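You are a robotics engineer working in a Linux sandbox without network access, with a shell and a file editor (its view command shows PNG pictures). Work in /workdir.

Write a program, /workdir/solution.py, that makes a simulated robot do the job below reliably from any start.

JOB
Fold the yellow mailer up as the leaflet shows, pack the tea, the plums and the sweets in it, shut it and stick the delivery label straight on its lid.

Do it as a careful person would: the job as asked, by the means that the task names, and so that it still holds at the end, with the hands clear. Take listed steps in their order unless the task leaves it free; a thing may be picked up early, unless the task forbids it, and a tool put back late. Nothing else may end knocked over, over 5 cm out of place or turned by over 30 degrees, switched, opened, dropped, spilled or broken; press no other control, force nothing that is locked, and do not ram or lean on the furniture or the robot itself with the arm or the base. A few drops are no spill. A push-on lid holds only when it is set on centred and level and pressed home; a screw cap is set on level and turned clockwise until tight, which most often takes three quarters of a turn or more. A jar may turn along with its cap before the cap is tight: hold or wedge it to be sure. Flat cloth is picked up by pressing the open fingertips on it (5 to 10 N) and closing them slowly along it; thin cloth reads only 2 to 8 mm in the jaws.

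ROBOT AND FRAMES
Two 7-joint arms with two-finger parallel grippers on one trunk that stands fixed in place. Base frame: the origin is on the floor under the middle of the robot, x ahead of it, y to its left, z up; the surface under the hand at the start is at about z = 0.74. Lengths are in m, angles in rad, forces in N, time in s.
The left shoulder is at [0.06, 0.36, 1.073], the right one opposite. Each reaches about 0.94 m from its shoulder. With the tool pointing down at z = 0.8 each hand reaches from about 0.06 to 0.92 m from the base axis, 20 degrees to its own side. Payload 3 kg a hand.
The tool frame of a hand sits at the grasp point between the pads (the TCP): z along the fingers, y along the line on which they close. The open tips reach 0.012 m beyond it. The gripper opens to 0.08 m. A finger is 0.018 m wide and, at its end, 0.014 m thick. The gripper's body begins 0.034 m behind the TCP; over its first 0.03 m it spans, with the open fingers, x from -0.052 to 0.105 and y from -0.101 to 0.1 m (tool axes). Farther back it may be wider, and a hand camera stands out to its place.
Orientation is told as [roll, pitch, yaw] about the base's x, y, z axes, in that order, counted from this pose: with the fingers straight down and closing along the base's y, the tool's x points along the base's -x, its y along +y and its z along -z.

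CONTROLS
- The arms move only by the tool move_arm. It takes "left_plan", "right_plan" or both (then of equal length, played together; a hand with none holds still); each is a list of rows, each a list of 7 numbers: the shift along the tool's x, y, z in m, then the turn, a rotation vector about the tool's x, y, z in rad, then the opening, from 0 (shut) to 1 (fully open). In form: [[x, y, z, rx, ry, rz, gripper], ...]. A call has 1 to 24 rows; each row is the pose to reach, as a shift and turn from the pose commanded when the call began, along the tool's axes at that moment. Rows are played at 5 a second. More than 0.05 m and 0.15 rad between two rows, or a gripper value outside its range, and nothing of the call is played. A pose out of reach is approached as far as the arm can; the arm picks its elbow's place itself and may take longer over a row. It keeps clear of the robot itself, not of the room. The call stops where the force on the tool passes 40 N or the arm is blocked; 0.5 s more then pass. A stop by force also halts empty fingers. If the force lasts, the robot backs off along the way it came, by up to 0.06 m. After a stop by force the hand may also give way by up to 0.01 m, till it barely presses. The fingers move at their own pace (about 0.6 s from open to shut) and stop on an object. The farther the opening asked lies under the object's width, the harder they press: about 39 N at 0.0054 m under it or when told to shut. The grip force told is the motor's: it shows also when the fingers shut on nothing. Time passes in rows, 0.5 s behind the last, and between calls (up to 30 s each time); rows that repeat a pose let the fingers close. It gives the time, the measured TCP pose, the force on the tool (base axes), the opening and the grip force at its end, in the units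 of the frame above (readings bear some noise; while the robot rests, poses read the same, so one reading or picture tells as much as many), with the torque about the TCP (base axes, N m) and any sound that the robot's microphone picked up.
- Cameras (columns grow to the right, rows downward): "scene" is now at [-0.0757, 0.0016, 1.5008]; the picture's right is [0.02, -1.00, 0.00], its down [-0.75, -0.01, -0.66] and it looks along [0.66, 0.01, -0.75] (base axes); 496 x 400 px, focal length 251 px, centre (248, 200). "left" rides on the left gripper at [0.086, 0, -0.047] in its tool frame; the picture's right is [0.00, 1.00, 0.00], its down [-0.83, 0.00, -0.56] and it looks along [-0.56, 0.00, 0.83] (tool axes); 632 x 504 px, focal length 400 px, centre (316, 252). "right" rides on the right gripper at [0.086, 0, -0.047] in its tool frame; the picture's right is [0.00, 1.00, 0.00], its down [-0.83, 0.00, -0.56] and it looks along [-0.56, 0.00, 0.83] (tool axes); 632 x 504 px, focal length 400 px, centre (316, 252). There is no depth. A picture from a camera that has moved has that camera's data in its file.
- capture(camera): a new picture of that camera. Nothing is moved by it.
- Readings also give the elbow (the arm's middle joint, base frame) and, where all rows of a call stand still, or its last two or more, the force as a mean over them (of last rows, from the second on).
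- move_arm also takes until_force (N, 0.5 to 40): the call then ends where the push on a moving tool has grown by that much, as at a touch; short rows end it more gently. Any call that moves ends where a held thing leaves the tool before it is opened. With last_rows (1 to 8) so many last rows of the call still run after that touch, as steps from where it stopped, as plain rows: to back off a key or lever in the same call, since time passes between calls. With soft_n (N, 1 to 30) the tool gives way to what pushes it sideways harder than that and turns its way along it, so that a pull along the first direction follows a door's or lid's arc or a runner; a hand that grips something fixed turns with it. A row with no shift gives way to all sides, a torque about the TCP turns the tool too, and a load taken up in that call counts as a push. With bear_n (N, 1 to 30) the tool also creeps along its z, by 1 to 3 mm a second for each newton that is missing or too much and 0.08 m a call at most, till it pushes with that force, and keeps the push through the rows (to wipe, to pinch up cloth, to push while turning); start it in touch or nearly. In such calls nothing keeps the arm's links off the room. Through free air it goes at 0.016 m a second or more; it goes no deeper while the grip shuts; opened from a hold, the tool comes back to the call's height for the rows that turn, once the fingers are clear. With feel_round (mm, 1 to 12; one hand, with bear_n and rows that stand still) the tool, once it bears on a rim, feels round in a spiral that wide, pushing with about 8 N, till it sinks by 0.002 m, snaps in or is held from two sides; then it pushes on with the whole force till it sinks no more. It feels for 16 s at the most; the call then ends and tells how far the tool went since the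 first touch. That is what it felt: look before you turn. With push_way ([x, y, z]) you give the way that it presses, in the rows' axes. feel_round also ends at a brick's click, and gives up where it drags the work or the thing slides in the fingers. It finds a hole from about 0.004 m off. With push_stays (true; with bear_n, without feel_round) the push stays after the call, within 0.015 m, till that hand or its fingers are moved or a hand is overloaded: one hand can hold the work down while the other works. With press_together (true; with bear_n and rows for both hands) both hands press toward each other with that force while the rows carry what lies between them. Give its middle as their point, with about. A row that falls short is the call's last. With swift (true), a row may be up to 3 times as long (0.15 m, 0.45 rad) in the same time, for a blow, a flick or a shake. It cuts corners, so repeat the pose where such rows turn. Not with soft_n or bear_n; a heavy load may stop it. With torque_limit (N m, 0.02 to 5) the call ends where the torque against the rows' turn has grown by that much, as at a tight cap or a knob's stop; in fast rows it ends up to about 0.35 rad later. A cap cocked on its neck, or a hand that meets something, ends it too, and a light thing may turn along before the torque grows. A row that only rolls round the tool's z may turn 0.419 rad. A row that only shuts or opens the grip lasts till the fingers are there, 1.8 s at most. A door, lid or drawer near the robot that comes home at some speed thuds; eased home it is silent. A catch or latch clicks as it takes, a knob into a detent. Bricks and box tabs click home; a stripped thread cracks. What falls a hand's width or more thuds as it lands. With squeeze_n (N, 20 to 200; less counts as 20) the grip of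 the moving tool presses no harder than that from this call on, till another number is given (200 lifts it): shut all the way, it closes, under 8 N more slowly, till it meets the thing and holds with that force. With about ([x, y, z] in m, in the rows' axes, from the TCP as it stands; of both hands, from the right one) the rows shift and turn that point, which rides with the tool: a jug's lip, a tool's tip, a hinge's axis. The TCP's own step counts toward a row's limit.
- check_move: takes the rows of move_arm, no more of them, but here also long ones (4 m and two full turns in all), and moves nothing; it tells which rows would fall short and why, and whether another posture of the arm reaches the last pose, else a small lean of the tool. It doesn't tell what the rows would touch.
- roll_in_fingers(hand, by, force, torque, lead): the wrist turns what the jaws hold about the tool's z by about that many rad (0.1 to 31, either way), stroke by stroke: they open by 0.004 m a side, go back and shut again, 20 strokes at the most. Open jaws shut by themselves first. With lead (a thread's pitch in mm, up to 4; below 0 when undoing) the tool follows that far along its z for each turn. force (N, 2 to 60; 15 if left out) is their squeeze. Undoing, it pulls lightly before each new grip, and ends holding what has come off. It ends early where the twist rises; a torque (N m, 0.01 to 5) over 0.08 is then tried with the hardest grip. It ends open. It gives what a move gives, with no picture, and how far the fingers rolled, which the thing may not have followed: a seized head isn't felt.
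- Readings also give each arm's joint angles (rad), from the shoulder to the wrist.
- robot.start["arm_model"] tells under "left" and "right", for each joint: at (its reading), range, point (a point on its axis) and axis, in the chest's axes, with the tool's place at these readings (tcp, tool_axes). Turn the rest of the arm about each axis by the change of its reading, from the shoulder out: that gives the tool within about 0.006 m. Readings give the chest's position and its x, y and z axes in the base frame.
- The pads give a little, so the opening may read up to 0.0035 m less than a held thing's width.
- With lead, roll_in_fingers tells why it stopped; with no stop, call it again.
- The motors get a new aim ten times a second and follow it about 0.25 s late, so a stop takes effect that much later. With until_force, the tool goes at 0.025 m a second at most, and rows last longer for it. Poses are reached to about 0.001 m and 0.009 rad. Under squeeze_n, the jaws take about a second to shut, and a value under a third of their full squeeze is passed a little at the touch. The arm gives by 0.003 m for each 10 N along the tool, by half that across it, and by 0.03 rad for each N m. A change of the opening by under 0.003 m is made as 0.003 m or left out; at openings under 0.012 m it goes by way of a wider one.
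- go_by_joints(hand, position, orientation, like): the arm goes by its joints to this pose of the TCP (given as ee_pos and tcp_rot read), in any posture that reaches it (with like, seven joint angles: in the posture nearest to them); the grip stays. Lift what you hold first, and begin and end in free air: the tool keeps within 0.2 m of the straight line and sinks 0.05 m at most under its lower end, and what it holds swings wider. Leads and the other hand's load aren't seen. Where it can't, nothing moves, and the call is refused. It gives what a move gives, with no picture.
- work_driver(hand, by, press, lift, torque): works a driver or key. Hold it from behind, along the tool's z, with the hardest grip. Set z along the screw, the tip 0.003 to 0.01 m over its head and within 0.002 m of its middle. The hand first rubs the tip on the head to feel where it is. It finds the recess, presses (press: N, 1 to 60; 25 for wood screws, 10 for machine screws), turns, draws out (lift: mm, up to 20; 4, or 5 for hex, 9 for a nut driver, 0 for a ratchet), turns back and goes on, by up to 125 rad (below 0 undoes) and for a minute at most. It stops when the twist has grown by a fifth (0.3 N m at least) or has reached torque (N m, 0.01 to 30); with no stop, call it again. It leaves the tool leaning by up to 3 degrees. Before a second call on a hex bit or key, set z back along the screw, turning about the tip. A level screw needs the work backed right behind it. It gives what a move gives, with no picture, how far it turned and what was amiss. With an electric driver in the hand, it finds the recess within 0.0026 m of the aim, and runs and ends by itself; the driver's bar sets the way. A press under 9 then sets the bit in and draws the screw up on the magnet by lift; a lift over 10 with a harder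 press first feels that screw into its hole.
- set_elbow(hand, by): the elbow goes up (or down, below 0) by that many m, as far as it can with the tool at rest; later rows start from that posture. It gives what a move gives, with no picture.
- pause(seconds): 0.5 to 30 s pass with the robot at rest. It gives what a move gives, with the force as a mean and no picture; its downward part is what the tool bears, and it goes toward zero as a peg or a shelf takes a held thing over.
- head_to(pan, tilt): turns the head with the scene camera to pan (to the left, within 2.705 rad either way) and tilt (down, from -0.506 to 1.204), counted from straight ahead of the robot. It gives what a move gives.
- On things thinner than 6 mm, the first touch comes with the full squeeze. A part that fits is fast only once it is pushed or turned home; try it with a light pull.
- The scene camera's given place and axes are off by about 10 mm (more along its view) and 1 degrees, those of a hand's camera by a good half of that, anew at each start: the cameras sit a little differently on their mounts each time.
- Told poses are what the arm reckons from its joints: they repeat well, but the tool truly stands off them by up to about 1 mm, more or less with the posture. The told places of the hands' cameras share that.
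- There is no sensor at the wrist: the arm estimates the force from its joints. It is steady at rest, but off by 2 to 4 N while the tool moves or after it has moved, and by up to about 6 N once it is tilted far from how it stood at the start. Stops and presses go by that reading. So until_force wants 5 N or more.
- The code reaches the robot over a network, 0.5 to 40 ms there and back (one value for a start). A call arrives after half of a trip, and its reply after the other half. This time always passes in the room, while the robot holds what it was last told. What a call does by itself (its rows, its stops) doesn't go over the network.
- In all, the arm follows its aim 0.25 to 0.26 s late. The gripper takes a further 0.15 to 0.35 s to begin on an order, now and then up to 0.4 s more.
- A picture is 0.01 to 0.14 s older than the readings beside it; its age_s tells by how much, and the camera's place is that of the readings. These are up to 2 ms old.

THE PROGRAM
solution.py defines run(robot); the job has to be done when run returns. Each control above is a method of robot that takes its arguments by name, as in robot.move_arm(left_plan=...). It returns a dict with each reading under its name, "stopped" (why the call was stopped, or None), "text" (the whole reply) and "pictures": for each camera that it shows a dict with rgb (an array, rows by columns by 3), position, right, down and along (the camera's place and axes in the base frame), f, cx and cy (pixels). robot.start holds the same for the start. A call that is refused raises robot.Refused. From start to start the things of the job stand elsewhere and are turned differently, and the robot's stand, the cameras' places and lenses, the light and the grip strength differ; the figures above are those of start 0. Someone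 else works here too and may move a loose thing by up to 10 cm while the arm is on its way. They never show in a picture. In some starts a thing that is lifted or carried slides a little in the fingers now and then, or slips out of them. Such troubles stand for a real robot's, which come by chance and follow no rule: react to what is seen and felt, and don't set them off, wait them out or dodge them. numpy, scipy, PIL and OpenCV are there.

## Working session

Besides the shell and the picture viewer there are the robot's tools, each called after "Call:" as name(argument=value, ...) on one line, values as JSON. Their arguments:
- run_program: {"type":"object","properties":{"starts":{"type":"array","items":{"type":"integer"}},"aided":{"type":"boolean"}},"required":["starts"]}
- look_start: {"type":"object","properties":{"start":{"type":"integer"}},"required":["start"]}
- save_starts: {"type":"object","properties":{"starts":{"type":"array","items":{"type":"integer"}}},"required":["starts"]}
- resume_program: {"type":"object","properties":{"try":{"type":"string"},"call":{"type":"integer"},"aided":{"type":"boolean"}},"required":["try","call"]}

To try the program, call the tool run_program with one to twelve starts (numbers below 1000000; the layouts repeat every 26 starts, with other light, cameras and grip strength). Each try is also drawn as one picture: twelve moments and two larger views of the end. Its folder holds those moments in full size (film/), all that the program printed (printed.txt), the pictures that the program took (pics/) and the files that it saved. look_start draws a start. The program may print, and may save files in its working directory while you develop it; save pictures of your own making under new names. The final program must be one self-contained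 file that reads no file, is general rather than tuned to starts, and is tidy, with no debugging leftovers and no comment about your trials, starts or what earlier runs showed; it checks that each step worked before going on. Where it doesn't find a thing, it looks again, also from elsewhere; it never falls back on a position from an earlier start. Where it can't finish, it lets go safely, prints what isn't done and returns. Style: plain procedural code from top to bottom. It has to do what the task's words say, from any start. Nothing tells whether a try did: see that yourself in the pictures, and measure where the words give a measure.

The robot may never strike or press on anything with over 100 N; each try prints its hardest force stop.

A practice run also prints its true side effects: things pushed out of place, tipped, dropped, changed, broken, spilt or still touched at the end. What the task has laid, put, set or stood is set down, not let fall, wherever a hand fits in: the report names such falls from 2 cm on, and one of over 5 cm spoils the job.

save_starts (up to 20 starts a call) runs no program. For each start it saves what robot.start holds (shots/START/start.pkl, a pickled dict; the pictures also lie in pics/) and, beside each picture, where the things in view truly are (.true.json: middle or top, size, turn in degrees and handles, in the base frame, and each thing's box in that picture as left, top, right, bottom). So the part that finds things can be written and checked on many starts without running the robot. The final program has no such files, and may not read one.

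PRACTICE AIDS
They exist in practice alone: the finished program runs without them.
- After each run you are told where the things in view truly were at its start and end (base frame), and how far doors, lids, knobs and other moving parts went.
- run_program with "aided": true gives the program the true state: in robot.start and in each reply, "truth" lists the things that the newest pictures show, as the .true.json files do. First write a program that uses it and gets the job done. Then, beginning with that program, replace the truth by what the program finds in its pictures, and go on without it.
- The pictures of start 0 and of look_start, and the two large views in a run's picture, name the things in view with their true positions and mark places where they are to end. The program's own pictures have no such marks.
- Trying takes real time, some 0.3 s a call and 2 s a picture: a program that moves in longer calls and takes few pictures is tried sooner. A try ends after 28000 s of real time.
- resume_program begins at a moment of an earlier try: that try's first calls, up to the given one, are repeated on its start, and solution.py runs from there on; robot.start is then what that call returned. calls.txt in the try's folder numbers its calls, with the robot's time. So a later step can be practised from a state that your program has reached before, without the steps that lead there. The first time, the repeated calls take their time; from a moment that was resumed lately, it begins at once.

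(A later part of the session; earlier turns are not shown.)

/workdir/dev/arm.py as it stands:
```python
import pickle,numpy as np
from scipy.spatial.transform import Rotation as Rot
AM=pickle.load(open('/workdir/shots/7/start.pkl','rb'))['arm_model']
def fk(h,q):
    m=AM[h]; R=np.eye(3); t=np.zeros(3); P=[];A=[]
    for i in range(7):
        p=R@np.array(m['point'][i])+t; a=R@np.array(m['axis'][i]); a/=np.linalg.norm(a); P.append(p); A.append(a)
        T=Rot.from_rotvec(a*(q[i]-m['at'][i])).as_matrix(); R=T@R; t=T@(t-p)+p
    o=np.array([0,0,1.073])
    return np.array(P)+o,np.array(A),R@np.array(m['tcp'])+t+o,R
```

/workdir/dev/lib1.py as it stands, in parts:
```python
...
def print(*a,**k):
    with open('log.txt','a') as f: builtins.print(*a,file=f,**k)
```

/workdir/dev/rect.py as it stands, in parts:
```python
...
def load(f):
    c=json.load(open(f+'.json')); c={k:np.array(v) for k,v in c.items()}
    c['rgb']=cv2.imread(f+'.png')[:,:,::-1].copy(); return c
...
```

Call:
run_program(starts=[7,59,85], aided=true)

```text
start 7: the program ran to its end; ended at 463 s after 278 calls; force stops 0; side effects: none; picture: runs/060_start7/film.png
truly, at the start (base frame, m): yellow mailer middle [0.483, -0.07, 0.741], turned -92.0 degrees; tea middle [0.6, 0.191, 0.752], turned 150.0 degrees; yellow mailer inside top [0.487, -0.07, 0.743], turned -92.0 degrees; plums middle [0.604, 0.305, 0.751], turned 93.0 degrees; sweets middle [0.434, 0.243, 0.749], turned 127.0 degrees; delivery label middle [0.54, -0.504, 0.815], turned -68.0 degrees; yellow mailer right lid wing middle [0.654, -0.186, 0.741], turned to 0.0 degrees (shut 90.0, open 0.0); yellow mailer right back ear middle [0.565, -0.193, 0.741], turned to 0.0 degrees (shut 90.0, open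 0.0); yellow mailer lid middle [0.657, -0.076, 0.741], turned to -0.0 degrees (shut 90.0, open 0.0); yellow mailer back wall middle [0.571, -0.073, 0.741], turned to -0.0 degrees (shut 90.0, open 0.0); yellow mailer right outer wall middle [0.478, -0.199, 0.741], turned to -0.0 degrees (shut 90.0, open 0.0); yellow mailer tuck flap middle [0.74, -0.08, 0.741], turned to -0.0 degrees (shut 90.0, open 0.0); yellow mailer right inner wall middle [0.475, -0.266, 0.741], turned to 0.0 degrees (shut 90.0, open 0.0); yellow mailer left inner wall middle [0.491, 0.126, 0.741], turned to 0.0 degrees (shut 90.0, open 0.0); yellow mailer left lid wing middle [0.662, 0.033, 0.741], turned to 0.0 degrees (shut 90.0, open 0.0); yellow mailer left wall top middle [0.489, 0.093, 0.741], turned to 0.0 degrees (shut 90.0, open 0.0)
truly, at the end (base frame, m): yellow mailer middle [0.48, -0.102, 0.741], turned -91.0 degrees; tea middle [0.6, 0.191, 0.752], turned 150.0 degrees; yellow mailer inside top [0.484, -0.102, 0.743], turned -91.0 degrees; plums middle [0.604, 0.305, 0.751], turned 93.0 degrees; sweets middle [0.434, 0.243, 0.749], turned 127.0 degrees; delivery label middle [0.54, -0.504, 0.815], turned -68.0 degrees; label feeder middle [0.58, -0.488, 0.777], turned -68.0 degrees; yellow mailer right lid wing middle [0.537, -0.213, 0.859], turned to 0.1 degrees (shut 90.0, open 0.0); yellow mailer right wall top middle [0.478, -0.197, 0.803], turned to 88.2 degrees (shut 90.0, open 0.0); yellow mailer right outer wall middle [0.478, -0.201, 0.772], turned to 89.5 degrees (shut 90.0, open 0.0); yellow mailer right back ear middle [0.511, -0.198, 0.771], turned to 89.5 degrees (shut 90.0, open 0.0); yellow mailer left lid wing middle [0.541, 0.006, 0.859], turned to 1.3 degrees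 (shut 90.0, open 0.0); yellow mailer right inner wall middle [0.479, -0.194, 0.773], turned to 91.2 degrees (shut 90.0, open 0.0); yellow mailer left wall top middle [0.482, -0.007, 0.803], turned to 81.8 degrees (shut 90.0, open 0.0); yellow mailer left outer wall middle [0.482, -0.004, 0.772], turned to 89.6 degrees (shut 90.0, open 0.0); yellow mailer left inner wall middle [0.482, -0.011, 0.773], turned to 97.5 degrees (shut 90.0, open 0.0)
truly, parts that move: yellow mailer right lid wing turns from 90 (shut) to 0 (open) degrees: 0 at the start, 0 to 0.1 on the way, 0.1 at the end; yellow mailer right back ear turns from 90 (shut) to 0 (open) degrees: 0 at the start, 0 to 160.3 on the way, 89.5 at the end; yellow mailer lid turns from 90 (shut) to 0 (open) degrees: -0 at the start, -1.5 to 8.1 on the way, 0 at the end; yellow mailer back wall turns from 90 (shut) to 0 (open) degrees: -0 at the start, -0 to 92.4 on the way, 89.2 at the end; yellow mailer right outer wall turns from 90 (shut) to 0 (open) degrees: -0 at the start, -0.4 to 90.5 on the way, 89.5 at the end; yellow mailer tuck flap turns from 90 (shut) to 0 (open) degrees: -0 at the start, -0 to -0 on the way, 0 at the end; yellow mailer right inner wall turns from 90 (shut) to 0 (open) degrees: 0 at the start, 0 to 140.2 on the way, 91.2 at the end; yellow mailer left inner wall turns from 90 (shut) to 0 (open) degrees: 0 at the start, 0 to 140 on the way, 97.5 at the end

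start 59: the program ran to its end; ended at 465 s after 276 calls; force stops 0; side effects: none; picture: runs/060_start59/film.png
truly, at the start (base frame, m): yellow mailer middle [0.483, -0.07, 0.741], turned -92.0 degrees; tea middle [0.6, 0.191, 0.752], turned 150.0 degrees; yellow mailer inside top [0.487, -0.07, 0.743], turned -92.0 degrees; plums middle [0.604, 0.305, 0.751], turned 93.0 degrees; sweets middle [0.434, 0.243, 0.749], turned 127.0 degrees; delivery label middle [0.54, -0.504, 0.815], turned -68.0 degrees; yellow mailer right back ear middle [0.565, -0.193, 0.741], turned to 0.0 degrees (shut 90.0, open 0.0); yellow mailer right inner wall middle [0.475, -0.266, 0.741], turned to 0.0 degrees (shut 90.0, open 0.0); yellow mailer right wall top middle [0.477, -0.232, 0.741], turned to 0.0 degrees (shut 90.0, open 0.0); yellow mailer right lid wing middle [0.654, -0.186, 0.741], turned to 0.0 degrees (shut 90.0, open 0.0); yellow mailer right outer wall middle [0.478, -0.199, 0.741], turned to -0.0 degrees (shut 90.0, open 0.0); yellow mailer left inner wall middle [0.491, 0.126, 0.741], turned to 0.0 degrees (shut 90.0, open 0.0); label feeder middle [0.58, -0.488, 0.777], turned -68.0 degrees; yellow mailer left wall top middle [0.489, 0.093, 0.741], turned to 0.0 degrees (shut 90.0, open 0.0); yellow mailer left back ear middle [0.574, 0.047, 0.741], turned to 0.0 degrees (shut 90.0, open 0.0); yellow mailer left outer wall middle [0.488, 0.059, 0.741], turned to -0.0 degrees (shut 90.0, open 0.0)
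truly, at the end (base frame, m): yellow mailer middle [0.482, -0.103, 0.741], turned -92.0 degrees; tea middle [0.6, 0.191, 0.752], turned 150.0 degrees; yellow mailer inside top [0.486, -0.103, 0.743], turned -92.0 degrees; plums middle [0.604, 0.305, 0.751], turned 93.0 degrees; sweets middle [0.434, 0.243, 0.749], turned 127.0 degrees; delivery label middle [0.54, -0.504, 0.815], turned -68.0 degrees; label feeder middle [0.58, -0.488, 0.777], turned -68.0 degrees; yellow mailer right lid wing middle [0.538, -0.214, 0.859], turned to 0.1 degrees (shut 90.0, open 0.0); yellow mailer right wall top middle [0.479, -0.198, 0.803], turned to 82.3 degrees (shut 90.0, open 0.0); yellow mailer right outer wall middle [0.478, -0.201, 0.772], turned to 89.6 degrees (shut 90.0, open 0.0); yellow mailer right back ear middle [0.511, -0.199, 0.771], turned to 89.5 degrees (shut 90.0, open 0.0); yellow mailer right inner wall middle [0.479, -0.194, 0.773], turned to 96.9 degrees (shut 90.0, open 0.0); yellow mailer left lid wing middle [0.545, 0.004, 0.859], turned to 1.3 degrees (shut 90.0, open 0.0); yellow mailer left wall top middle [0.485, -0.008, 0.803], turned to 81.4 degrees (shut 90.0, open 0.0); yellow mailer left outer wall middle [0.485, -0.004, 0.772], turned to 89.6 degrees (shut 90.0, open 0.0); yellow mailer left inner wall middle [0.485, -0.012, 0.774], turned to 97.9 degrees (shut 90.0, open 0.0)
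truly, parts that move: yellow mailer right back ear turns from 90 (shut) to 0 (open) degrees: 0 at the start, 0 to 163.2 on the way, 89.5 at the end; yellow mailer right inner wall turns from 90 (shut) to 0 (open) degrees: 0 at the start, 0 to 140.4 on the way, 96.9 at the end; yellow mailer right wall top turns from 90 (shut) to 0 (open) degrees: 0 at the start, -0.3 to 82.8 on the way, 82.3 at the end; yellow mailer right lid wing turns from 90 (shut) to 0 (open) degrees: 0 at the start, 0 to 0.1 on the way, 0.1 at the end; yellow mailer right outer wall turns from 90 (shut) to 0 (open) degrees: -0 at the start, -1.1 to 90.5 on the way, 89.6 at the end; yellow mailer left inner wall turns from 90 (shut) to 0 (open) degrees: 0 at the start, 0 to 140.3 on the way, 97.9 at the end; yellow mailer left wall top turns from 90 (shut) to 0 (open) degrees: 0 at the start, -0.3 to 81.4 on the way, 81.4 at the end; yellow mailer left back ear turns from 90 (shut) to 0 (open) degrees: 0 at the start, 0 to 160.9 on the way, 89.5 at the end

start 85: the program ran to its end; ended at 82 s after 45 calls; force stops 1, the hardest at 43 N; side effects: order box is still touched; order box front is still touched; picture: runs/060_start85/film.png
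truly, at the start (base frame, m): yellow mailer middle [0.483, -0.07, 0.741], turned -92.0 degrees; tea middle [0.6, 0.191, 0.752], turned 150.0 degrees; yellow mailer inside top [0.487, -0.07, 0.743], turned -92.0 degrees; plums middle [0.604, 0.305, 0.751], turned 93.0 degrees; sweets middle [0.434, 0.243, 0.749], turned 127.0 degrees; delivery label middle [0.54, -0.504, 0.815], turned -68.0 degrees; yellow mailer right wall top middle [0.477, -0.233, 0.741], turned to 0.0 degrees (shut 90.0, open 0.0); yellow mailer right inner wall middle [0.475, -0.266, 0.741], turned to 0.0 degrees (shut 90.0, open 0.0); yellow mailer right outer wall middle [0.478, -0.199, 0.741], turned to -0.0 degrees (shut 90.0, open 0.0); yellow mailer right back ear middle [0.565, -0.194, 0.741], turned to 0.0 degrees (shut 90.0, open 0.0); yellow mailer right front ear middle [0.392, -0.187, 0.741], turned to -0.0 degrees (shut 90.0, open 0.0); yellow mailer right lid wing middle [0.654, -0.186, 0.741], turned to 0.0 degrees (shut 90.0, open 0.0); yellow mailer back wall middle [0.571, -0.073, 0.741], turned to -0.0 degrees (shut 90.0, open 0.0); yellow mailer left inner wall middle [0.491, 0.126, 0.741], turned to 0.0 degrees (shut 90.0, open 0.0); label feeder middle [0.58, -0.488, 0.777], turned -68.0 degrees; yellow mailer left back ear middle [0.574, 0.047, 0.741], turned to 0.0 degrees (shut 90.0, open 0.0)
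truly, at the end (base frame, m): yellow mailer middle [0.394, -0.07, 0.745], turned -93.0 degrees; tea middle [0.6, 0.191, 0.752], turned 150.0 degrees; yellow mailer inside top [0.398, -0.07, 0.746], turned -93.0 degrees; plums middle [0.604, 0.305, 0.751], turned 93.0 degrees; delivery label middle [0.54, -0.504, 0.815], turned -68.0 degrees; yellow mailer left front ear middle [0.319, 0.054, 0.765], turned to 0.0 degrees (shut 90.0, open 0.0); yellow mailer right outer wall middle [0.388, -0.199, 0.746], turned to 0.7 degrees (shut 90.0, open 0.0); yellow mailer front wall middle [0.312, -0.066, 0.766], turned to 31.0 degrees (shut 90.0, open 0.0); yellow mailer back wall middle [0.481, -0.074, 0.75], turned to 19.3 degrees (shut 90.0, open 0.0); yellow mailer right back ear middle [0.474, -0.194, 0.749], turned to 0.1 degrees (shut 90.0, open 0.0); yellow mailer left outer wall middle [0.401, 0.059, 0.745], turned to 0.4 degrees (shut 90.0, open 0.0); yellow mailer right wall top middle [0.387, -0.233, 0.746], turned to 0.0 degrees (shut 90.0, open 0.0); yellow mailer right front ear middle [0.307, -0.186, 0.765], turned to 0.0 degrees (shut 90.0, open 0.0); yellow mailer right inner wall middle [0.385, -0.266, 0.746], turned to 0.0 degrees (shut 90.0, open 0.0); yellow mailer lid middle [0.564, -0.078, 0.773], turned to -0.1 degrees (shut 90.0, open 0.0); yellow mailer right lid wing middle [0.56, -0.188, 0.773], turned to 0.1 degrees (shut 90.0, open 0.0)
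truly, parts that move: yellow mailer right wall top turns from 90 (shut) to 0 (open) degrees: 0 at the start, 0 to 0 on the way, 0 at the end; yellow mailer right inner wall turns from 90 (shut) to 0 (open) degrees: 0 at the start, 0 to 0 on the way, 0 at the end; yellow mailer right outer wall turns from 90 (shut) to 0 (open) degrees: -0 at the start, -0 to 3.3 on the way, 0.7 at the end; yellow mailer right back ear turns from 90 (shut) to 0 (open) degrees: 0 at the start, 0 to 0.1 on the way, 0.1 at the end; yellow mailer right front ear turns from 90 (shut) to 0 (open) degrees: -0 at the start, -0 to -0 on the way, 0 at the end; yellow mailer right lid wing turns from 90 (shut) to 0 (open) degrees: 0 at the start, 0 to 0.1 on the way, 0.1 at the end; yellow mailer back wall turns from 90 (shut) to 0 (open) degrees: -0 at the start, -0 to 51.1 on the way, 19.3 at the end; yellow mailer left inner wall turns from 90 (shut) to 0 (open) degrees: 0 at the start, 0 to 0 on the way, -0 at the end
```

```bash
cd /workdir && for d in runs/060_*; do echo == $d; grep -v "STOP.*left the tool" $d/log.txt | sed -E 's/M\[[^]]*\]y-9[01]t0 //; s/[LR][fb]e=[0-9]+ //g; s/Rinn=97 |Rtop=82 //g' | cut -c1-170; done
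```

```text
== runs/060_start59
t162 c71 END s_walls: front=73 back=19 
t207 c94 END s_ears1: front=62 back=62 
t246 c113 END s_ears2: front=62 back=62 
t252 c118 tipped: M[0.479, -0.098, 0.751]y-90t5 front=68 Lout=3 back=63 | lF[2, -1, 0]w3 rF[0, -1, -1]w25 
t258 c122 under: Rinn=3 Rtop=3 front=72 Rout=7 | lF[-1, -1, 3]w3 rF[1, 0, -4]w80 
t262 c124 flap 44: Rinn=9 front=72 Rtop=10 Rout=33 | lF[1, 1, 2]w3 rF[0, -1, -2]w64 
t264 c126 flap up: Rinn=7 Rtop=8 front=72 Rout=55 | lF[1, 0, 1]w3 rF[-1, -1, -2]w16 
t268 c129 down: Rinn=11 Rtop=10 front=72 Rout=28 | lF[3, -3, 6]w3 rF[-2, -2, -2]w3 
t271 c131 bent: Rinn=85 Rtop=11 Rout=11 front=71 | lF[6, 1, 4]w3 rF[-2, 0, 0]w3 
t278 c134 up: Rinn=40 front=72 Rout=74 | lF[1, 0, 5]w3 rF[3, 0, 1]w3 
t284 c139 flap rest: front=72 Rinn=48 Rout=38 | lF[1, 1, 0]w3 rF[2, 0, -2]w30 
t299 c148 END s_flap1: Rinn=48 Rout=37 front=72 back=63 
ear top 0.0657
ear top 0.0651
t333 c169 B: front=91 back=86 | lF[-1, -1, 22]w47 rF[0, -1, -2]w30 
t336 c171 corner: Rinn=48 Rout=35 front=91 | lF[-1, -1, 22]w47 rF[0, -2, -3]w60 tip[223.7, -7.4, 73.4] 
t340 c173 outer up: Rinn=65 Rtop=5 Rout=71 | lF[0, -1, 21]w47 rF[0, -1, -1]w60 tip[110.7, -8.5, 85.1] 
t342 c175 beside: Rinn=86 Rtop=9 Rout=75 | lF[-1, 0, 22]w47 rF[0, -1, -1]w60 tip[90.0, -7.7, 61.2] 
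t343 c177 level: Rtop=8 Rinn=82 Rout=90 | lF[-1, -2, 22]w47 rF[6, -1, -2]w45 tip[81.9, -7.5, 59.4] 
t346 c179 t0: Rinn=111 Rtop=10 Rout=90 | lF[-1, -2, 21]w47 rF[4, -1, -2]w41 tip[80.8, -7.6, 48.2] 
t347 c181 z30: Rinn=140 Rout=90 Rtop=10 | lF[-1, -2, 22]w47 rF[1, -1, 3]w25 tip[86.7, -7.3, 31.6] 
t356 c188 pinch 0.0951: Rout=90 Rinn=113 Rtop=67 | lF[0, -2, 22]w47 rF[0, -3, 0]w9 tip[95.1, -8.0, 20.4] 
t359 c191 out: Rout=90 Rinn=117 Rtop=63 | lF[1, -2, 22]w47 rF[-9, 0, -1]w21 tip[100.9, -7.3, 20.8] 
t364 c194 rolled: Rout=90 | lF[0, -2, 21]w46 rF[0, -1, -1]w24 tip[96.2, -7.4, 89.8] click, click
t364 c197 END s_roll1: Rout=90 front=91 back=86 
t372 c204 END s_free1: M[0.483, -0.102, 0.741]y-92t0 Rout=90 front=90 back=88 
t379 c208 pinched: M[0.482, -0.102, 0.743]y-92t1 Rout=90 front=90 back=88 | lF[2, 2, 0]w50 rF[0, -1, -1]w3 
t381 c210 tipped: M[0.482, -0.104, 0.752]y-92t5 Rout=90 front=90 back=88 | lF[3, 0, 0]w50 rF[0, 0, -3]w3 
t387 c214 under: M[0.482, -0.103, 0.743]y-92t1 Linn=3 Ltop=4 Rout=90 front=90 Lout=7 | lF[1, 0, 0]w80 rF[0, -2, -1]w3 
t390 c216 flap 44: M[0.482, -0.103, 0.742]y-92t1 Linn=11 Ltop=12 Rout=90 front=89 Lout=32 | lF[-1, -1, 2]w64 rF[1, -2, -1]w3 
t393 c218 flap up: M[0.482, -0.102, 0.742]y-92t0 Linn=7 Ltop=7 Rout=90 front=89 Lout=55 | lF[2, 0, 0]w17 rF[2, -2, 0]w3 
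t397 c221 down: M[0.482, -0.102, 0.742]y-92t0 Linn=11 Ltop=10 Rout=90 front=88 Lout=28 | lF[3, -2, 2]w3 rF[-1, 0, -3]w3 
t400 c223 bent: M[0.482, -0.102, 0.742]y-92t0 Linn=84 Ltop=11 Lout=12 Rout=90 front=88 | lF[4, 2, 0]w3 rF[-1, -2, 0]w3 
t406 c226 up: M[0.481, -0.103, 0.742]y-92t0 Linn=38 Rout=90 front=89 Lout=75 | lF[0, 2, 0]w3 rF[0, -2, -3]w3 
t413 c231 flap rest: M[0.482, -0.103, 0.742]y-92t0 Rout=90 front=89 Linn=47 Lout=38 | lF[2, 1, 1]w30 rF[1, -1, -2]w3 
t413 c234 END s_flap2: M[0.482, -0.103, 0.742]y-92t0 Rout=90 Linn=47 Lout=38 front=89 back=88 
t415 c236 corner: M[0.482, -0.103, 0.742]y-92t0 Rout=90 front=89 Linn=47 Lout=38 back=88 | lF[0, 1, 1]w60 rF[0, -1, -1]w3 tip[223.8, -8.0, 72.0] 
t419 c238 outer up: M[0.482, -0.103, 0.742]y-92t0 Linn=62 Ltop=4 Lout=73 Rout=90 front=88 | lF[0, -1, 0]w60 rF[1, 0, -2]w3 tip[111.0, -8.1, 85.1] 
t422 c240 beside: M[0.482, -0.103, 0.742]y-92t0 Linn=84 Ltop=9 Lout=78 Rout=90 front=88 | lF[0, 0, 2]w60 rF[0, 0, -2]w3 tip[90.1, -8.4, 60.7] 
t423 c242 level: M[0.482, -0.103, 0.742]y-92t0 Ltop=8 Linn=84 Lout=90 Rout=90 front=88 | lF[0, 0, 4]w45 rF[1, -1, -2]w3 tip[80.7, -7.8, 58.8] 
t425 c244 t0: M[0.482, -0.103, 0.742]y-92t0 Linn=111 Ltop=10 Lout=90 Rout=90 front=88 | lF[2, -1, 2]w40 rF[-2, 1, -1]w3 tip[79.9, -8.2, 48.3] 
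t428 c247 z30: M[0.482, -0.103, 0.742]y-92t0 Linn=140 Lout=90 Ltop=11 Rout=90 front=88 | lF[1, 0, 4]w25 rF[1, -1, -2]w3 tip[87.1, -7.8, 31.7] 
t437 c254 pinch 0.0955: M[0.482, -0.102, 0.742]y-92t0 Lout=90 Linn=122 Rout=90 front=88 back=88 | lF[3, 1, 3]w9 rF[-2, -1, -1]w3 tip[95.5, -7.5, 21.4] 
t440 c257 out: Lout=90 Linn=123 Rout=90 front=88 back=88 | lF[9, 1, 4]w21 rF[-6, -1, -3]w3 tip[101.7, -8.5, 21.4] 
t445 c261 pinch 0.0958: M[0.482, -0.102, 0.742]y-92t0 Lout=90 Linn=119 Rout=90 front=88 back=88 | lF[2, 1, -2]w9 rF[-1, -1, -2]w3 tip[95.8, -8.1, 20.8] 
t448 c264 out: M[0.481, -0.101, 0.742]y-92t0 Lout=90 Linn=120 Rout=90 front=88 back=88 | lF[8, -1, 1]w21 rF[-6, 1, -1]w3 tip[103.0, -8.7, 20.8] 
t453 c267 rolled: M[0.482, -0.103, 0.742]y-92t0 Ltop=81 Rout=90 Linn=98 front=88 Lout=90 | lF[1, 0, -1]w24 rF[2, 0, -3]w3 tip[96.4, -8.6, 89.9] click, click
t464 c276 END s_roll2: M[0.482, -0.103, 0.741]y-92t0 Rout=90 Linn=98 Ltop=81 Lout=90 front=88 back=88 
== runs/060_start7
t162 c71 END s_walls: back=19 front=75 
t208 c94 END s_ears1: back=63 front=63 
t246 c113 END s_ears2: back=63 front=63 
t253 c118 tipped: M[0.478, -0.099, 0.751]y-90t5 front=68 Lout=4 back=63 | lF[-1, 1, -2]w3 rF[0, 2, -3]w26 
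t259 c122 under: Rinn=4 Rtop=4 front=72 Rout=7 | lF[-2, 1, 0]w3 rF[0, 3, 1]w80 
t262 c124 flap 44: Rinn=10 Rtop=10 front=71 Rout=34 | lF[-1, 1, 1]w3 rF[2, 1, -2]w64 
t264 c126 flap up: Rinn=6 Rtop=7 front=71 Rout=56 | lF[0, 0, 0]w3 rF[0, 1, -1]w16 
t268 c129 down: Rinn=11 Rtop=10 front=71 Rout=28 | lF[-1, 0, 1]w3 rF[-1, 4, 2]w3 
t271 c131 bent: Rinn=84 Rtop=11 Rout=12 front=72 | lF[-1, 1, 1]w3 rF[2, 0, 0]w3 
t278 c134 up: Rinn=38 front=72 Rout=76 | lF[-1, 2, 1]w3 rF[4, 0, -2]w3 
t284 c139 flap rest: front=72 Rinn=46 Rout=38 | lF[-1, 1, 3]w3 rF[1, 0, -3]w30 
t299 c148 END s_flap1: back=63 Rout=38 Rinn=46 front=72 
ear top 0.0654
ear top 0.0651
t333 c169 B: front=91 back=86 | lF[-4, -2, 21]w46 rF[1, -1, 0]w30 
t335 c171 corner: Rinn=46 Rout=35 front=91 | lF[-4, -1, 22]w45 rF[-1, 2, 1]w60 tip[223.7, -9.1, 72.8] 
t339 c173 outer up: Rinn=63 Rtop=5 Rout=72 | lF[-4, 0, 21]w45 rF[1, -1, 0]w60 tip[112.1, -8.0, 85.2] 
t342 c175 beside: Rinn=84 Rtop=9 Rout=78 | lF[-3, -1, 21]w45 rF[1, 1, 2]w60 tip[90.7, -7.4, 60.7] 
t343 c177 level: Rtop=8 Rinn=83 Rout=90 | lF[-2, 0, 21]w45 rF[3, 1, 1]w45 tip[81.8, -7.3, 58.9] 
t345 c179 t0: Rinn=111 Rtop=10 Rout=90 | lF[-2, 0, 21]w45 rF[2, -2, 0]w41 tip[81.0, -7.7, 48.2] 
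t346 c181 z30: Rinn=140 Rout=90 Rtop=11 | lF[-2, 0, 20]w45 rF[0, 0, 5]w25 tip[88.6, -7.2, 31.4] 
t358 c190 pinch 0.0963: Rout=90 Rinn=125 Rtop=53 | lF[-3, -1, 21]w45 rF[4, -4, 4]w10 tip[96.3, -7.9, 21.7] 
t360 c193 out: Rout=90 Rinn=123 Rtop=54 | lF[-2, -1, 21]w45 rF[-8, -1, 6]w21 tip[101.2, -7.7, 21.5] 
t366 c197 pinch 0.0968: Rout=90 Rinn=116 Rtop=64 | lF[-2, 0, 21]w45 rF[2, 1, 0]w9 tip[96.8, -8.1, 20.8] 
t368 c200 out: Rout=90 Rinn=118 Rtop=62 | lF[-2, 0, 21]w45 rF[-7, 0, 3]w21 tip[102.4, -7.6, 20.6] 
t373 c203 rolled: Rtop=88 Rinn=91 Rout=90 | lF[-2, -1, 21]w45 rF[-1, 0, -1]w24 tip[97.0, -8.1, 89.2] click, click
t373 c206 END s_roll1: back=86 Rout=90 Rinn=91 front=91 Rtop=88 
t382 c213 END s_free1: back=88 Rout=90 Rinn=91 front=90 Rtop=88 
t388 c217 pinched: M[0.48, -0.103, 0.743]y-91t1 Rinn=91 Rtop=88 Rout=90 front=90 back=88 | lF[-1, 0, -1]w50 rF[1, 1, -2]w3 
t389 c219 tipped: M[0.481, -0.104, 0.752]y-91t5 Rinn=91 Rtop=88 Rout=90 front=90 back=88 | lF[-2, -1, -1]w50 rF[-1, 1, -3]w3 
t396 c223 under: M[0.481, -0.103, 0.743]y-91t1 Linn=3 Ltop=4 Rinn=91 Rtop=88 Rout=90 front=90 Lout=8 | lF[-1, -1, -2]w80 rF[1, 0, 3]w3 
t398 c225 flap 44: Linn=12 Rinn=91 Rtop=88 Ltop=14 Rout=90 front=88 Lout=30 | lF[-2, 0, -2]w64 rF[0, 0, 3]w3 
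t401 c227 flap up: Linn=7 Ltop=8 Rinn=91 Rtop=88 Rout=90 front=88 Lout=55 | lF[-2, -1, -1]w16 rF[1, 0, 2]w3 
t405 c230 down: Linn=11 Ltop=10 Rinn=91 Rtop=88 Rout=90 front=88 Lout=29 | lF[1, 0, 0]w3 rF[3, 1, 2]w3 
t408 c232 bent: Linn=84 Ltop=11 Lout=12 Rinn=91 Rtop=88 Rout=90 front=88 | lF[-1, -2, -1]w3 rF[-1, 1, 0]w3 
t414 c235 up: Linn=36 Rinn=91 Rtop=88 Rout=90 front=88 Lout=77 | lF[-3, 0, -2]w3 rF[0, 2, 0]w3 
t421 c240 flap rest: Rinn=91 Rtop=88 Rout=90 front=88 Linn=47 Lout=39 | lF[0, -2, -2]w30 rF[0, 0, -1]w3 
t421 c243 END s_flap2: back=88 Rout=90 Rinn=91 Linn=47 Lout=39 front=88 Rtop=88 
t423 c245 corner: Rinn=91 Rtop=88 Rout=90 front=88 Linn=47 Lout=39 back=88 | lF[0, -1, -1]w60 rF[0, 0, 2]w3 tip[223.8, -7.4, 73.6] 
t427 c247 outer up: Linn=60 Ltop=4 Rinn=91 Lout=75 Rtop=88 Rout=90 front=88 | lF[-2, 0, -1]w60 rF[0, 0, 1]w3 tip[111.2, -8.2, 85.0] 
t429 c249 beside: Ltop=9 Linn=82 Lout=79 Rinn=91 Rtop=88 Rout=90 front=88 | lF[-2, 1, 0]w60 rF[0, 0, 2]w3 tip[90.7, -8.2, 60.7] 
t430 c251 level: Ltop=8 Linn=84 Lout=89 Rinn=91 Rtop=88 Rout=90 front=88 | lF[-2, 0, 1]w45 rF[1, 0, 2]w3 tip[81.0, -8.2, 58.2] 
t432 c253 t0: Linn=112 Ltop=10 Lout=89 Rtop=88 Rout=90 front=88 back=88 | lF[-1, -3, -2]w41 rF[-1, 1, 2]w3 tip[81.0, -8.5, 48.0] 
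t435 c256 z30: Linn=140 Lout=90 Ltop=11 Rtop=88 Rout=90 front=88 back=88 | lF[0, -3, 3]w25 rF[-1, 2, 0]w3 tip[86.8, -7.7, 31.2] 
t444 c263 pinch 0.0952: Lout=90 Linn=114 Ltop=66 Rtop=88 Rout=90 front=88 back=88 | lF[-2, -2, -2]w9 rF[1, 1, 0]w3 tip[95.2, -7.8, 20.3] 
t447 c266 out: Lout=90 Linn=119 Ltop=61 Rtop=88 Rout=90 front=88 back=88 | lF[6, -2, 1]w21 rF[-2, 0, -1]w3 tip[102.4, -7.8, 20.9] 
t452 c269 rolled: Ltop=82 Rtop=88 Rout=90 Linn=98 front=89 Lout=90 | lF[-2, -2, -1]w24 rF[0, -1, -1]w3 tip[95.3, -8.5, 89.8] click, click
t463 c278 END s_roll2: back=88 Rout=90 Rinn=91 Linn=98 Ltop=82 Lout=90 front=89 Rtop=88 
== runs/060_start85
   STOP 42 stopped in row 5 (right hand): the force on the tool passed its limit at 43 N (the readings are from after the stop); the commanded pose is now the me
FAILED stopped in row 5 (right hand): the force on the tool passed its limit at 43 N (the readings are from after the stop); the commanded pose is now the measured one
t82 c45 fail: M[0.394, -0.07, 0.745]y-93t4 back=19 front=31 
```

```bash
cd /workdir
python3 - <<'E'
import json,glob
f=glob.glob('shots/7/pics/*scene*.true.json')+glob.glob('shots/7/*scene*.true.json')
d=json.load(open(f[0]))
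for t in (d if isinstance(d,list) else d.get('things',d)):
    if any(k in t['name'] for k in ('tea','plums','sweets','label','leaflet','inside')): print(t)
E
cat dev/ik.py | head -40; ls shots/7 shots/7/pics
```

```text
{'name': 'tea', 'centre': [0.6, 0.191, 0.752], 'size': [0.044, 0.078, 0.024], 'yaw': 150.0, 'tilt': 0, 'foot_top_z': [0.74, 0.764], 'box': [182, 178, 202, 192]}
{'name': 'yellow mailer inside', 'top': [0.487, -0.07, 0.743], 'size': [0.152, 0.088], 'yaw': -92.0}
{'name': 'plums', 'centre': [0.604, 0.305, 0.751], 'size': [0.04, 0.072, 0.022], 'yaw': 93.0, 'tilt': 0, 'foot_top_z': [0.74, 0.762], 'box': [163, 179, 174, 194]}
{'name': 'sweets', 'centre': [0.434, 0.243, 0.749], 'size': [0.04, 0.064, 0.018], 'yaw': 127.0, 'tilt': 0, 'foot_top_z': [0.74, 0.758], 'box': [171, 207, 186, 222]}
{'name': 'delivery label', 'centre': [0.54, -0.504, 0.815], 'size': [0.06, 0.08, 0.0], 'yaw': -68.0, 'tilt': 0, 'foot_top_z': [0.815, 0.816], 'box': [328, 165, 349, 180]}
import numpy as np
from scipy.optimize import least_squares
from scipy.spatial.transform import Rotation as Rot
import sys; sys.path.insert(0,'/workdir/dev')
from arm import fk, AM
def ik(side,pose,q0=None,swivel=0.0):
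    """elbow-up IK (swivel>0: elbow outward). returns q, margin to limits, err"""
    h='right' if side>0 else 'left'; m=AM[h]; T0=np.array(m['tool_axes']).T; rg=np.array(m['range'])
    def f(q):
        P,A,t,R=fk(h,q); S,E,W=P[1],P[3],P[5]
        n=np.cross([0,0,1],W-S); n/=np.linalg.norm(n)
        return np.r_[(t-pose[0])*5,Rot.from_matrix(R@T0@pose[1].T).as_rotvec(),0.05*((E-S)@n+side*swivel)]
    best=None
    for j7 in ([0,-1.8,1.8] if q0 is None else [None]):
        q=np.array([side*0.7,-0.2,0,2.3,0,1.0,j7]) if q0 is None else q0
        r=least_squares(f,np.clip(q,rg[:,0]+1e-3,rg[:,1]-1e-3),bounds=(rg[:,0],rg[:,1]),max_nfev=40)
        if best is None or r.cost<best.cost-1e-9: best=r
        if best.cost<1e-8: break
    q=best.x; mg=np.minimum(q-rg[:,0],rg[:,1]-q)
    return q,mg,np.linalg.norm(best.fun[:6]),fk(h,q)[0]
shots/7:
pics
start.pkl

shots/7/pics:
000_left.json
000_left.png
000_left.true.json
000_right.json
000_right.png
000_right.true.json
000_scene.json
000_scene.png
000_scene.true.json
```

```bash
cd /workdir && ls && cat dev/build.sh && cat dev/src/a_core.py && cat dev/src/b_model.py
```

```text
dev
m1.png
m2.png
pics
runs
shots
solution.py
start0
summ.py
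#!/bin/bash
# usage: build.sh runfile
cd /workdir/dev/src; cat [a-y]_*.py z_dev.py "../$1" > /workdir/solution.py; python3 -c "import ast;ast.parse(open('/workdir/solution.py').read())"
"""Folds the yellow mailer, packs the three cartons in it, shuts it and labels it."""
import re

import cv2
import numpy as np
from scipy.optimize import least_squares
from scipy.spatial.transform import Rotation

DEG = np.pi / 180
TABLE = 0.74            # nominal height of the table top
TIP = 0.012             # the finger tips lie this far beyond the TCP
FULL = 0.08             # widest opening
GIVE = 0.0004           # the arm gives this far for each newton
UP = np.array([0.0, 0.0, 1.0])
TOOL_DOWN = np.diag([-1.0, 1.0, -1.0])
HAND = {1: 'right', -1: 'left'}     # a side is +1 (right) or -1 (left)

world = {}              # the robot, its last reading, the hands' aims and what is known of the scene


class Failed(Exception):
    """A step did not work."""


# ---------------------------------------------------------------- geometry

def vec(*values):
    return np.array(values, float)


def unit(v):
    return np.asarray(v, float) / np.linalg.norm(v)


def turned(rotvec):
    return Rotation.from_rotvec(rotvec).as_matrix()


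def turn_of(matrix):
    return Rotation.from_matrix(matrix).as_rotvec()


def about_z(angle):
    return turned([0, 0, angle])


def way(degrees):
    return vec(np.cos(degrees * DEG), np.sin(degrees * DEG))


def wrap(angle, period=2 * np.pi):
    return (angle + period / 2) % period - period / 2


def tool_axes(camera, lean=(0, 0)):
    """Axes of a hand that points down with its camera toward the bearing `camera`,
    its wrist then leant by `lean` degrees toward x and y."""
    x = vec(*way(camera), 0)
    upright = np.array([x, np.cross(-UP, x), -UP]).T
    return turned(vec(-lean[1], lean[0], 0) * DEG) @ upright


def in_base(point):
    """Base coordinates of a point of the mailer's frame."""
    x, y, yaw = world['mailer']
    return vec(x, y, world['table']) + about_z(yaw) @ np.asarray(point, float)


def in_mailer(point):
    x, y, yaw = world['mailer']
    return about_z(-yaw) @ (np.asarray(point, float) - vec(x, y, world['table']))


def pose_at(side, point, axes, width, spot=(0, 0, TIP)):
    """The pose that puts `spot` of the tool on `point` of the mailer's frame.
    All is given as for the right hand and is mirrored for the left."""
    mirror = vec(side, 1, 1)
    position = (np.asarray(point, float) - axes @ np.asarray(spot, float)) * mirror
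    axes = axes * mirror[:, None] * vec(1, side, 1)
    return in_base(position), about_z(world['mailer'][2]) @ axes, width


def spot_now(side, spot=(0, 0, TIP)):
    """Where `spot` of the tool stands in the mailer's frame, mirrored as in pose_at."""
    position, axes, _ = measured(side)
    return in_mailer(position + axes @ (vec(*spot) * vec(1, side, 1))) * vec(side, 1, 1)


def shifted(pose, shift=(0, 0, 0), width=None):
    return pose[0] + np.asarray(shift, float), pose[1], pose[2] if width is None else width


# ---------------------------------------------------------------- motion

def reading(side, name):
    return world['reading'][HAND[side] + '_' + name]


def measured(side):
    axes = Rotation.from_euler('xyz', reading(side, 'tcp_rot')).as_matrix() @ TOOL_DOWN
    return np.array(reading(side, 'ee_pos')), axes, reading(side, 'opening')


def force_on(side):
    """The force on the tool in the mailer's frame, mirrored as in pose_at."""
    return about_z(-world['mailer'][2]) @ reading(side, 'force') * vec(side, 1, 1)


def aim(side):
    return world['aim'][side]


def resync(side):
    """Takes the measured pose as the commanded one; true in free air and after a stop."""
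    world['aim'][side] = measured(side)[:2] + (aim(side)[2],)


def split(start, path, step, turn, ease):
    """Cuts a path of poses into rows; with `ease` the last rows grow shorter."""
    rows = []
    for index, end in enumerate(path):
        shift, rotvec = end[0] - start[0], turn_of(end[1] @ start[1].T)
        count = max(np.linalg.norm(shift) / step, np.linalg.norm(rotvec) / turn)
        parts = list(np.arange(1, max(1, np.ceil(count - 1e-6)) + 1))
        if ease and index == len(path) - 1 and np.linalg.norm(shift) / len(parts) > 0.012:
            parts[-1:] = [parts[-1] - 0.45, parts[-1] - 0.13, parts[-1]]
        for part in np.array(parts) / parts[-1]:
            rows.append((start[0] + shift * part, turned(rotvec * part) @ start[1], end[2]))
        start = end
    return rows


def plan_rows(start, rows):
    return [[float(v) for v in (*(start[1].T @ (position - start[0])), *turn_of(start[1].T @ axes),
                                np.clip(width / FULL, 0, 1))] for position, axes, width in rows]


def note_reply(reply):
    world['reading'] = reply
    world['heard'] += str(reply.get('heard') or '')


def move_both(paths, step=0.045, turn=0.14, ease=True, **options):
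    """Moves the hands along their paths. Returns why they stopped, or None."""
    rows = {side: split(aim(side), path, step, turn, ease) for side, path in paths.items()}
    count = max(len(r) for r in rows.values())
    rows = {side: r + r[-1:] * (count - len(r)) for side, r in rows.items()}
    done = 0
    while done < count:
        batch = {side: r[done:done + 24] for side, r in rows.items()}
        plans = {HAND[side] + '_plan': plan_rows(aim(side), r) for side, r in batch.items()}
        note_reply(world['robot'].move_arm(**plans, **options))
        stop = world['reading']['stopped']
        for side, r in batch.items():
            world['aim'][side] = r[-1]
        if stop:
            for side in paths:
                resync(side)
            row = re.search(r'row (\d+)', stop)
            if 'left the tool' not in stop or not row:
                return stop
            done += int(row.group(1))
            rest = {side: r[min(done, count - 1):] for side, r in rows.items()}
            return move_both(rest, step * 1.2, turn, False, **options)
        for side in paths:
            if np.linalg.norm(measured(side)[0] - aim(side)[0]) > 0.025:
                resync(side)
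                return 'the %s hand fell short' % HAND[side]
        done += 24
    return None


def move(side, *path, **options):
    """Moves one hand along a path on which nothing should stop it."""
    stop = move_both({side: path}, **options)
    if stop:
        raise Failed(stop)


def feel(side, pose, force=6, step=0.0008):
    """Creeps toward a pose and tells whether the hand met something."""
    return move_both({side: [pose]}, step=step, ease=False, until_force=force) is not None


def set_width(side, width, **options):
    move(side, shifted(aim(side), width=width), **options)


def wait(seconds):
    note_reply(world['robot'].pause(seconds=seconds))


def bear_down(side, force, rows=8):
    """Presses straight down and keeps the push while the other hand works."""
    push = [float(v) for v in aim(side)[1].T @ -UP]
    stop = move_both({side: [aim(side)] * rows}, bear_n=force, push_way=push, push_stays=True)
    resync(side)
    if stop:
        raise Failed(stop)


def lift_off(side, height=0.03):
    """Takes a pressing hand up into free air."""
    resync(side)
    move_both({side: [shifted(aim(side), UP * 0.012), shifted(aim(side), UP * height)]}, step=0.012)
    resync(side)


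# ---------------------------------------------------------------- the mailer
# Its frame: origin under the middle of the base, x along the length to the right, y toward the lid.
# A panel is (parent, a point on its crease, the way it extends, outline on the flat blank).

HALF_CARD = 0.0015


def strip(half_width, y0, y1):
    return [(-half_width, y0), (half_width, y0), (half_width, y1), (-half_width, y1)]


def both_halves(points):
    return points + [(-x, y) for x, y in points[::-1]]


def mailer_panels():
    corner = [(0.0605 + 0.022 * np.cos(a), 0.263 + 0.022 * np.sin(a)) for a in np.linspace(0, np.pi / 2, 5)]
    ear = [(0.095, 0.061), (0.144, 0.061), (0.1475, 0.065), (0.1475, 0.1005), (0.1235, 0.1145), (0.095, 0.1165)]
    wing = [(0.0875, 0.121), (0.0985, 0.123), (0.1095, 0.130), (0.1215, 0.143), (0.139, 0.169),
            (0.139, 0.206), (0.0875, 0.224)]
    inner = [(0.166, 0.055), (0.2245, 0.052), (0.2245, 0.042), (0.2275, 0.040), (0.2275, 0.021), (0.2245, 0.019)]
    panels = {
        'base': (None, (0, 0), (0, 0), strip(0.098, -0.058, 0.058)),
        'front': ('base', (0, -0.058), (0, -1),
                  both_halves([(0.095, -0.058), (0.095, -0.119), (0.010, -0.119), (0.006, -0.110)])),
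        'back': ('base', (0, 0.058), (0, 1), strip(0.095, 0.058, 0.118)),
        'lid': ('back', (0, 0.118), (0, 1), strip(0.0875, 0.118, 0.230)),
        'tuck': ('lid', (0, 0.230), (0, 1), both_halves([(0.0825, 0.230)] + corner)),
    }
    for side in HAND:
        for name, parent, crease, outline in [
                ('front ear', 'front', 0.095, [(x, -y) for x, y in ear]),
                ('back ear', 'back', 0.095, ear),
                ('wing', 'lid', 0.0875, wing),
                ('outer', 'base', 0.098, [(0.098, -0.059), (0.159, -0.059), (0.159, 0.059), (0.098, 0.059)]),
                ('top', ('outer', side), 0.159, [(0.159, -0.057), (0.166, -0.055), (0.166, 0.055), (0.159, 0.057)]),
                ('inner', ('top', side), 0.166, inner + [(x, -y) for x, y in inner[::-1]])]:
            panels[name, side] = (parent, (side * crease, 0), (side, 0), [(side * x, y) for x, y in outline])
    return panels


PANELS = mailer_panels()


def panel_places(angles):
    """For each panel the turn and shift that take it from the flat blank to its folded place."""
    places = {'base': (np.eye(3), np.zeros(3))}
    for name, (parent, crease, outward, _) in PANELS.items():
        if parent:
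            fold = turned(vec(outward[1], -outward[0], 0) * angles.get(name, 0) * DEG)
            hinge = vec(*crease, HALF_CARD)
            axes, shift = places[parent]
            places[name] = axes @ fold, shift + axes @ (hinge - fold @ hinge)
    return places
```

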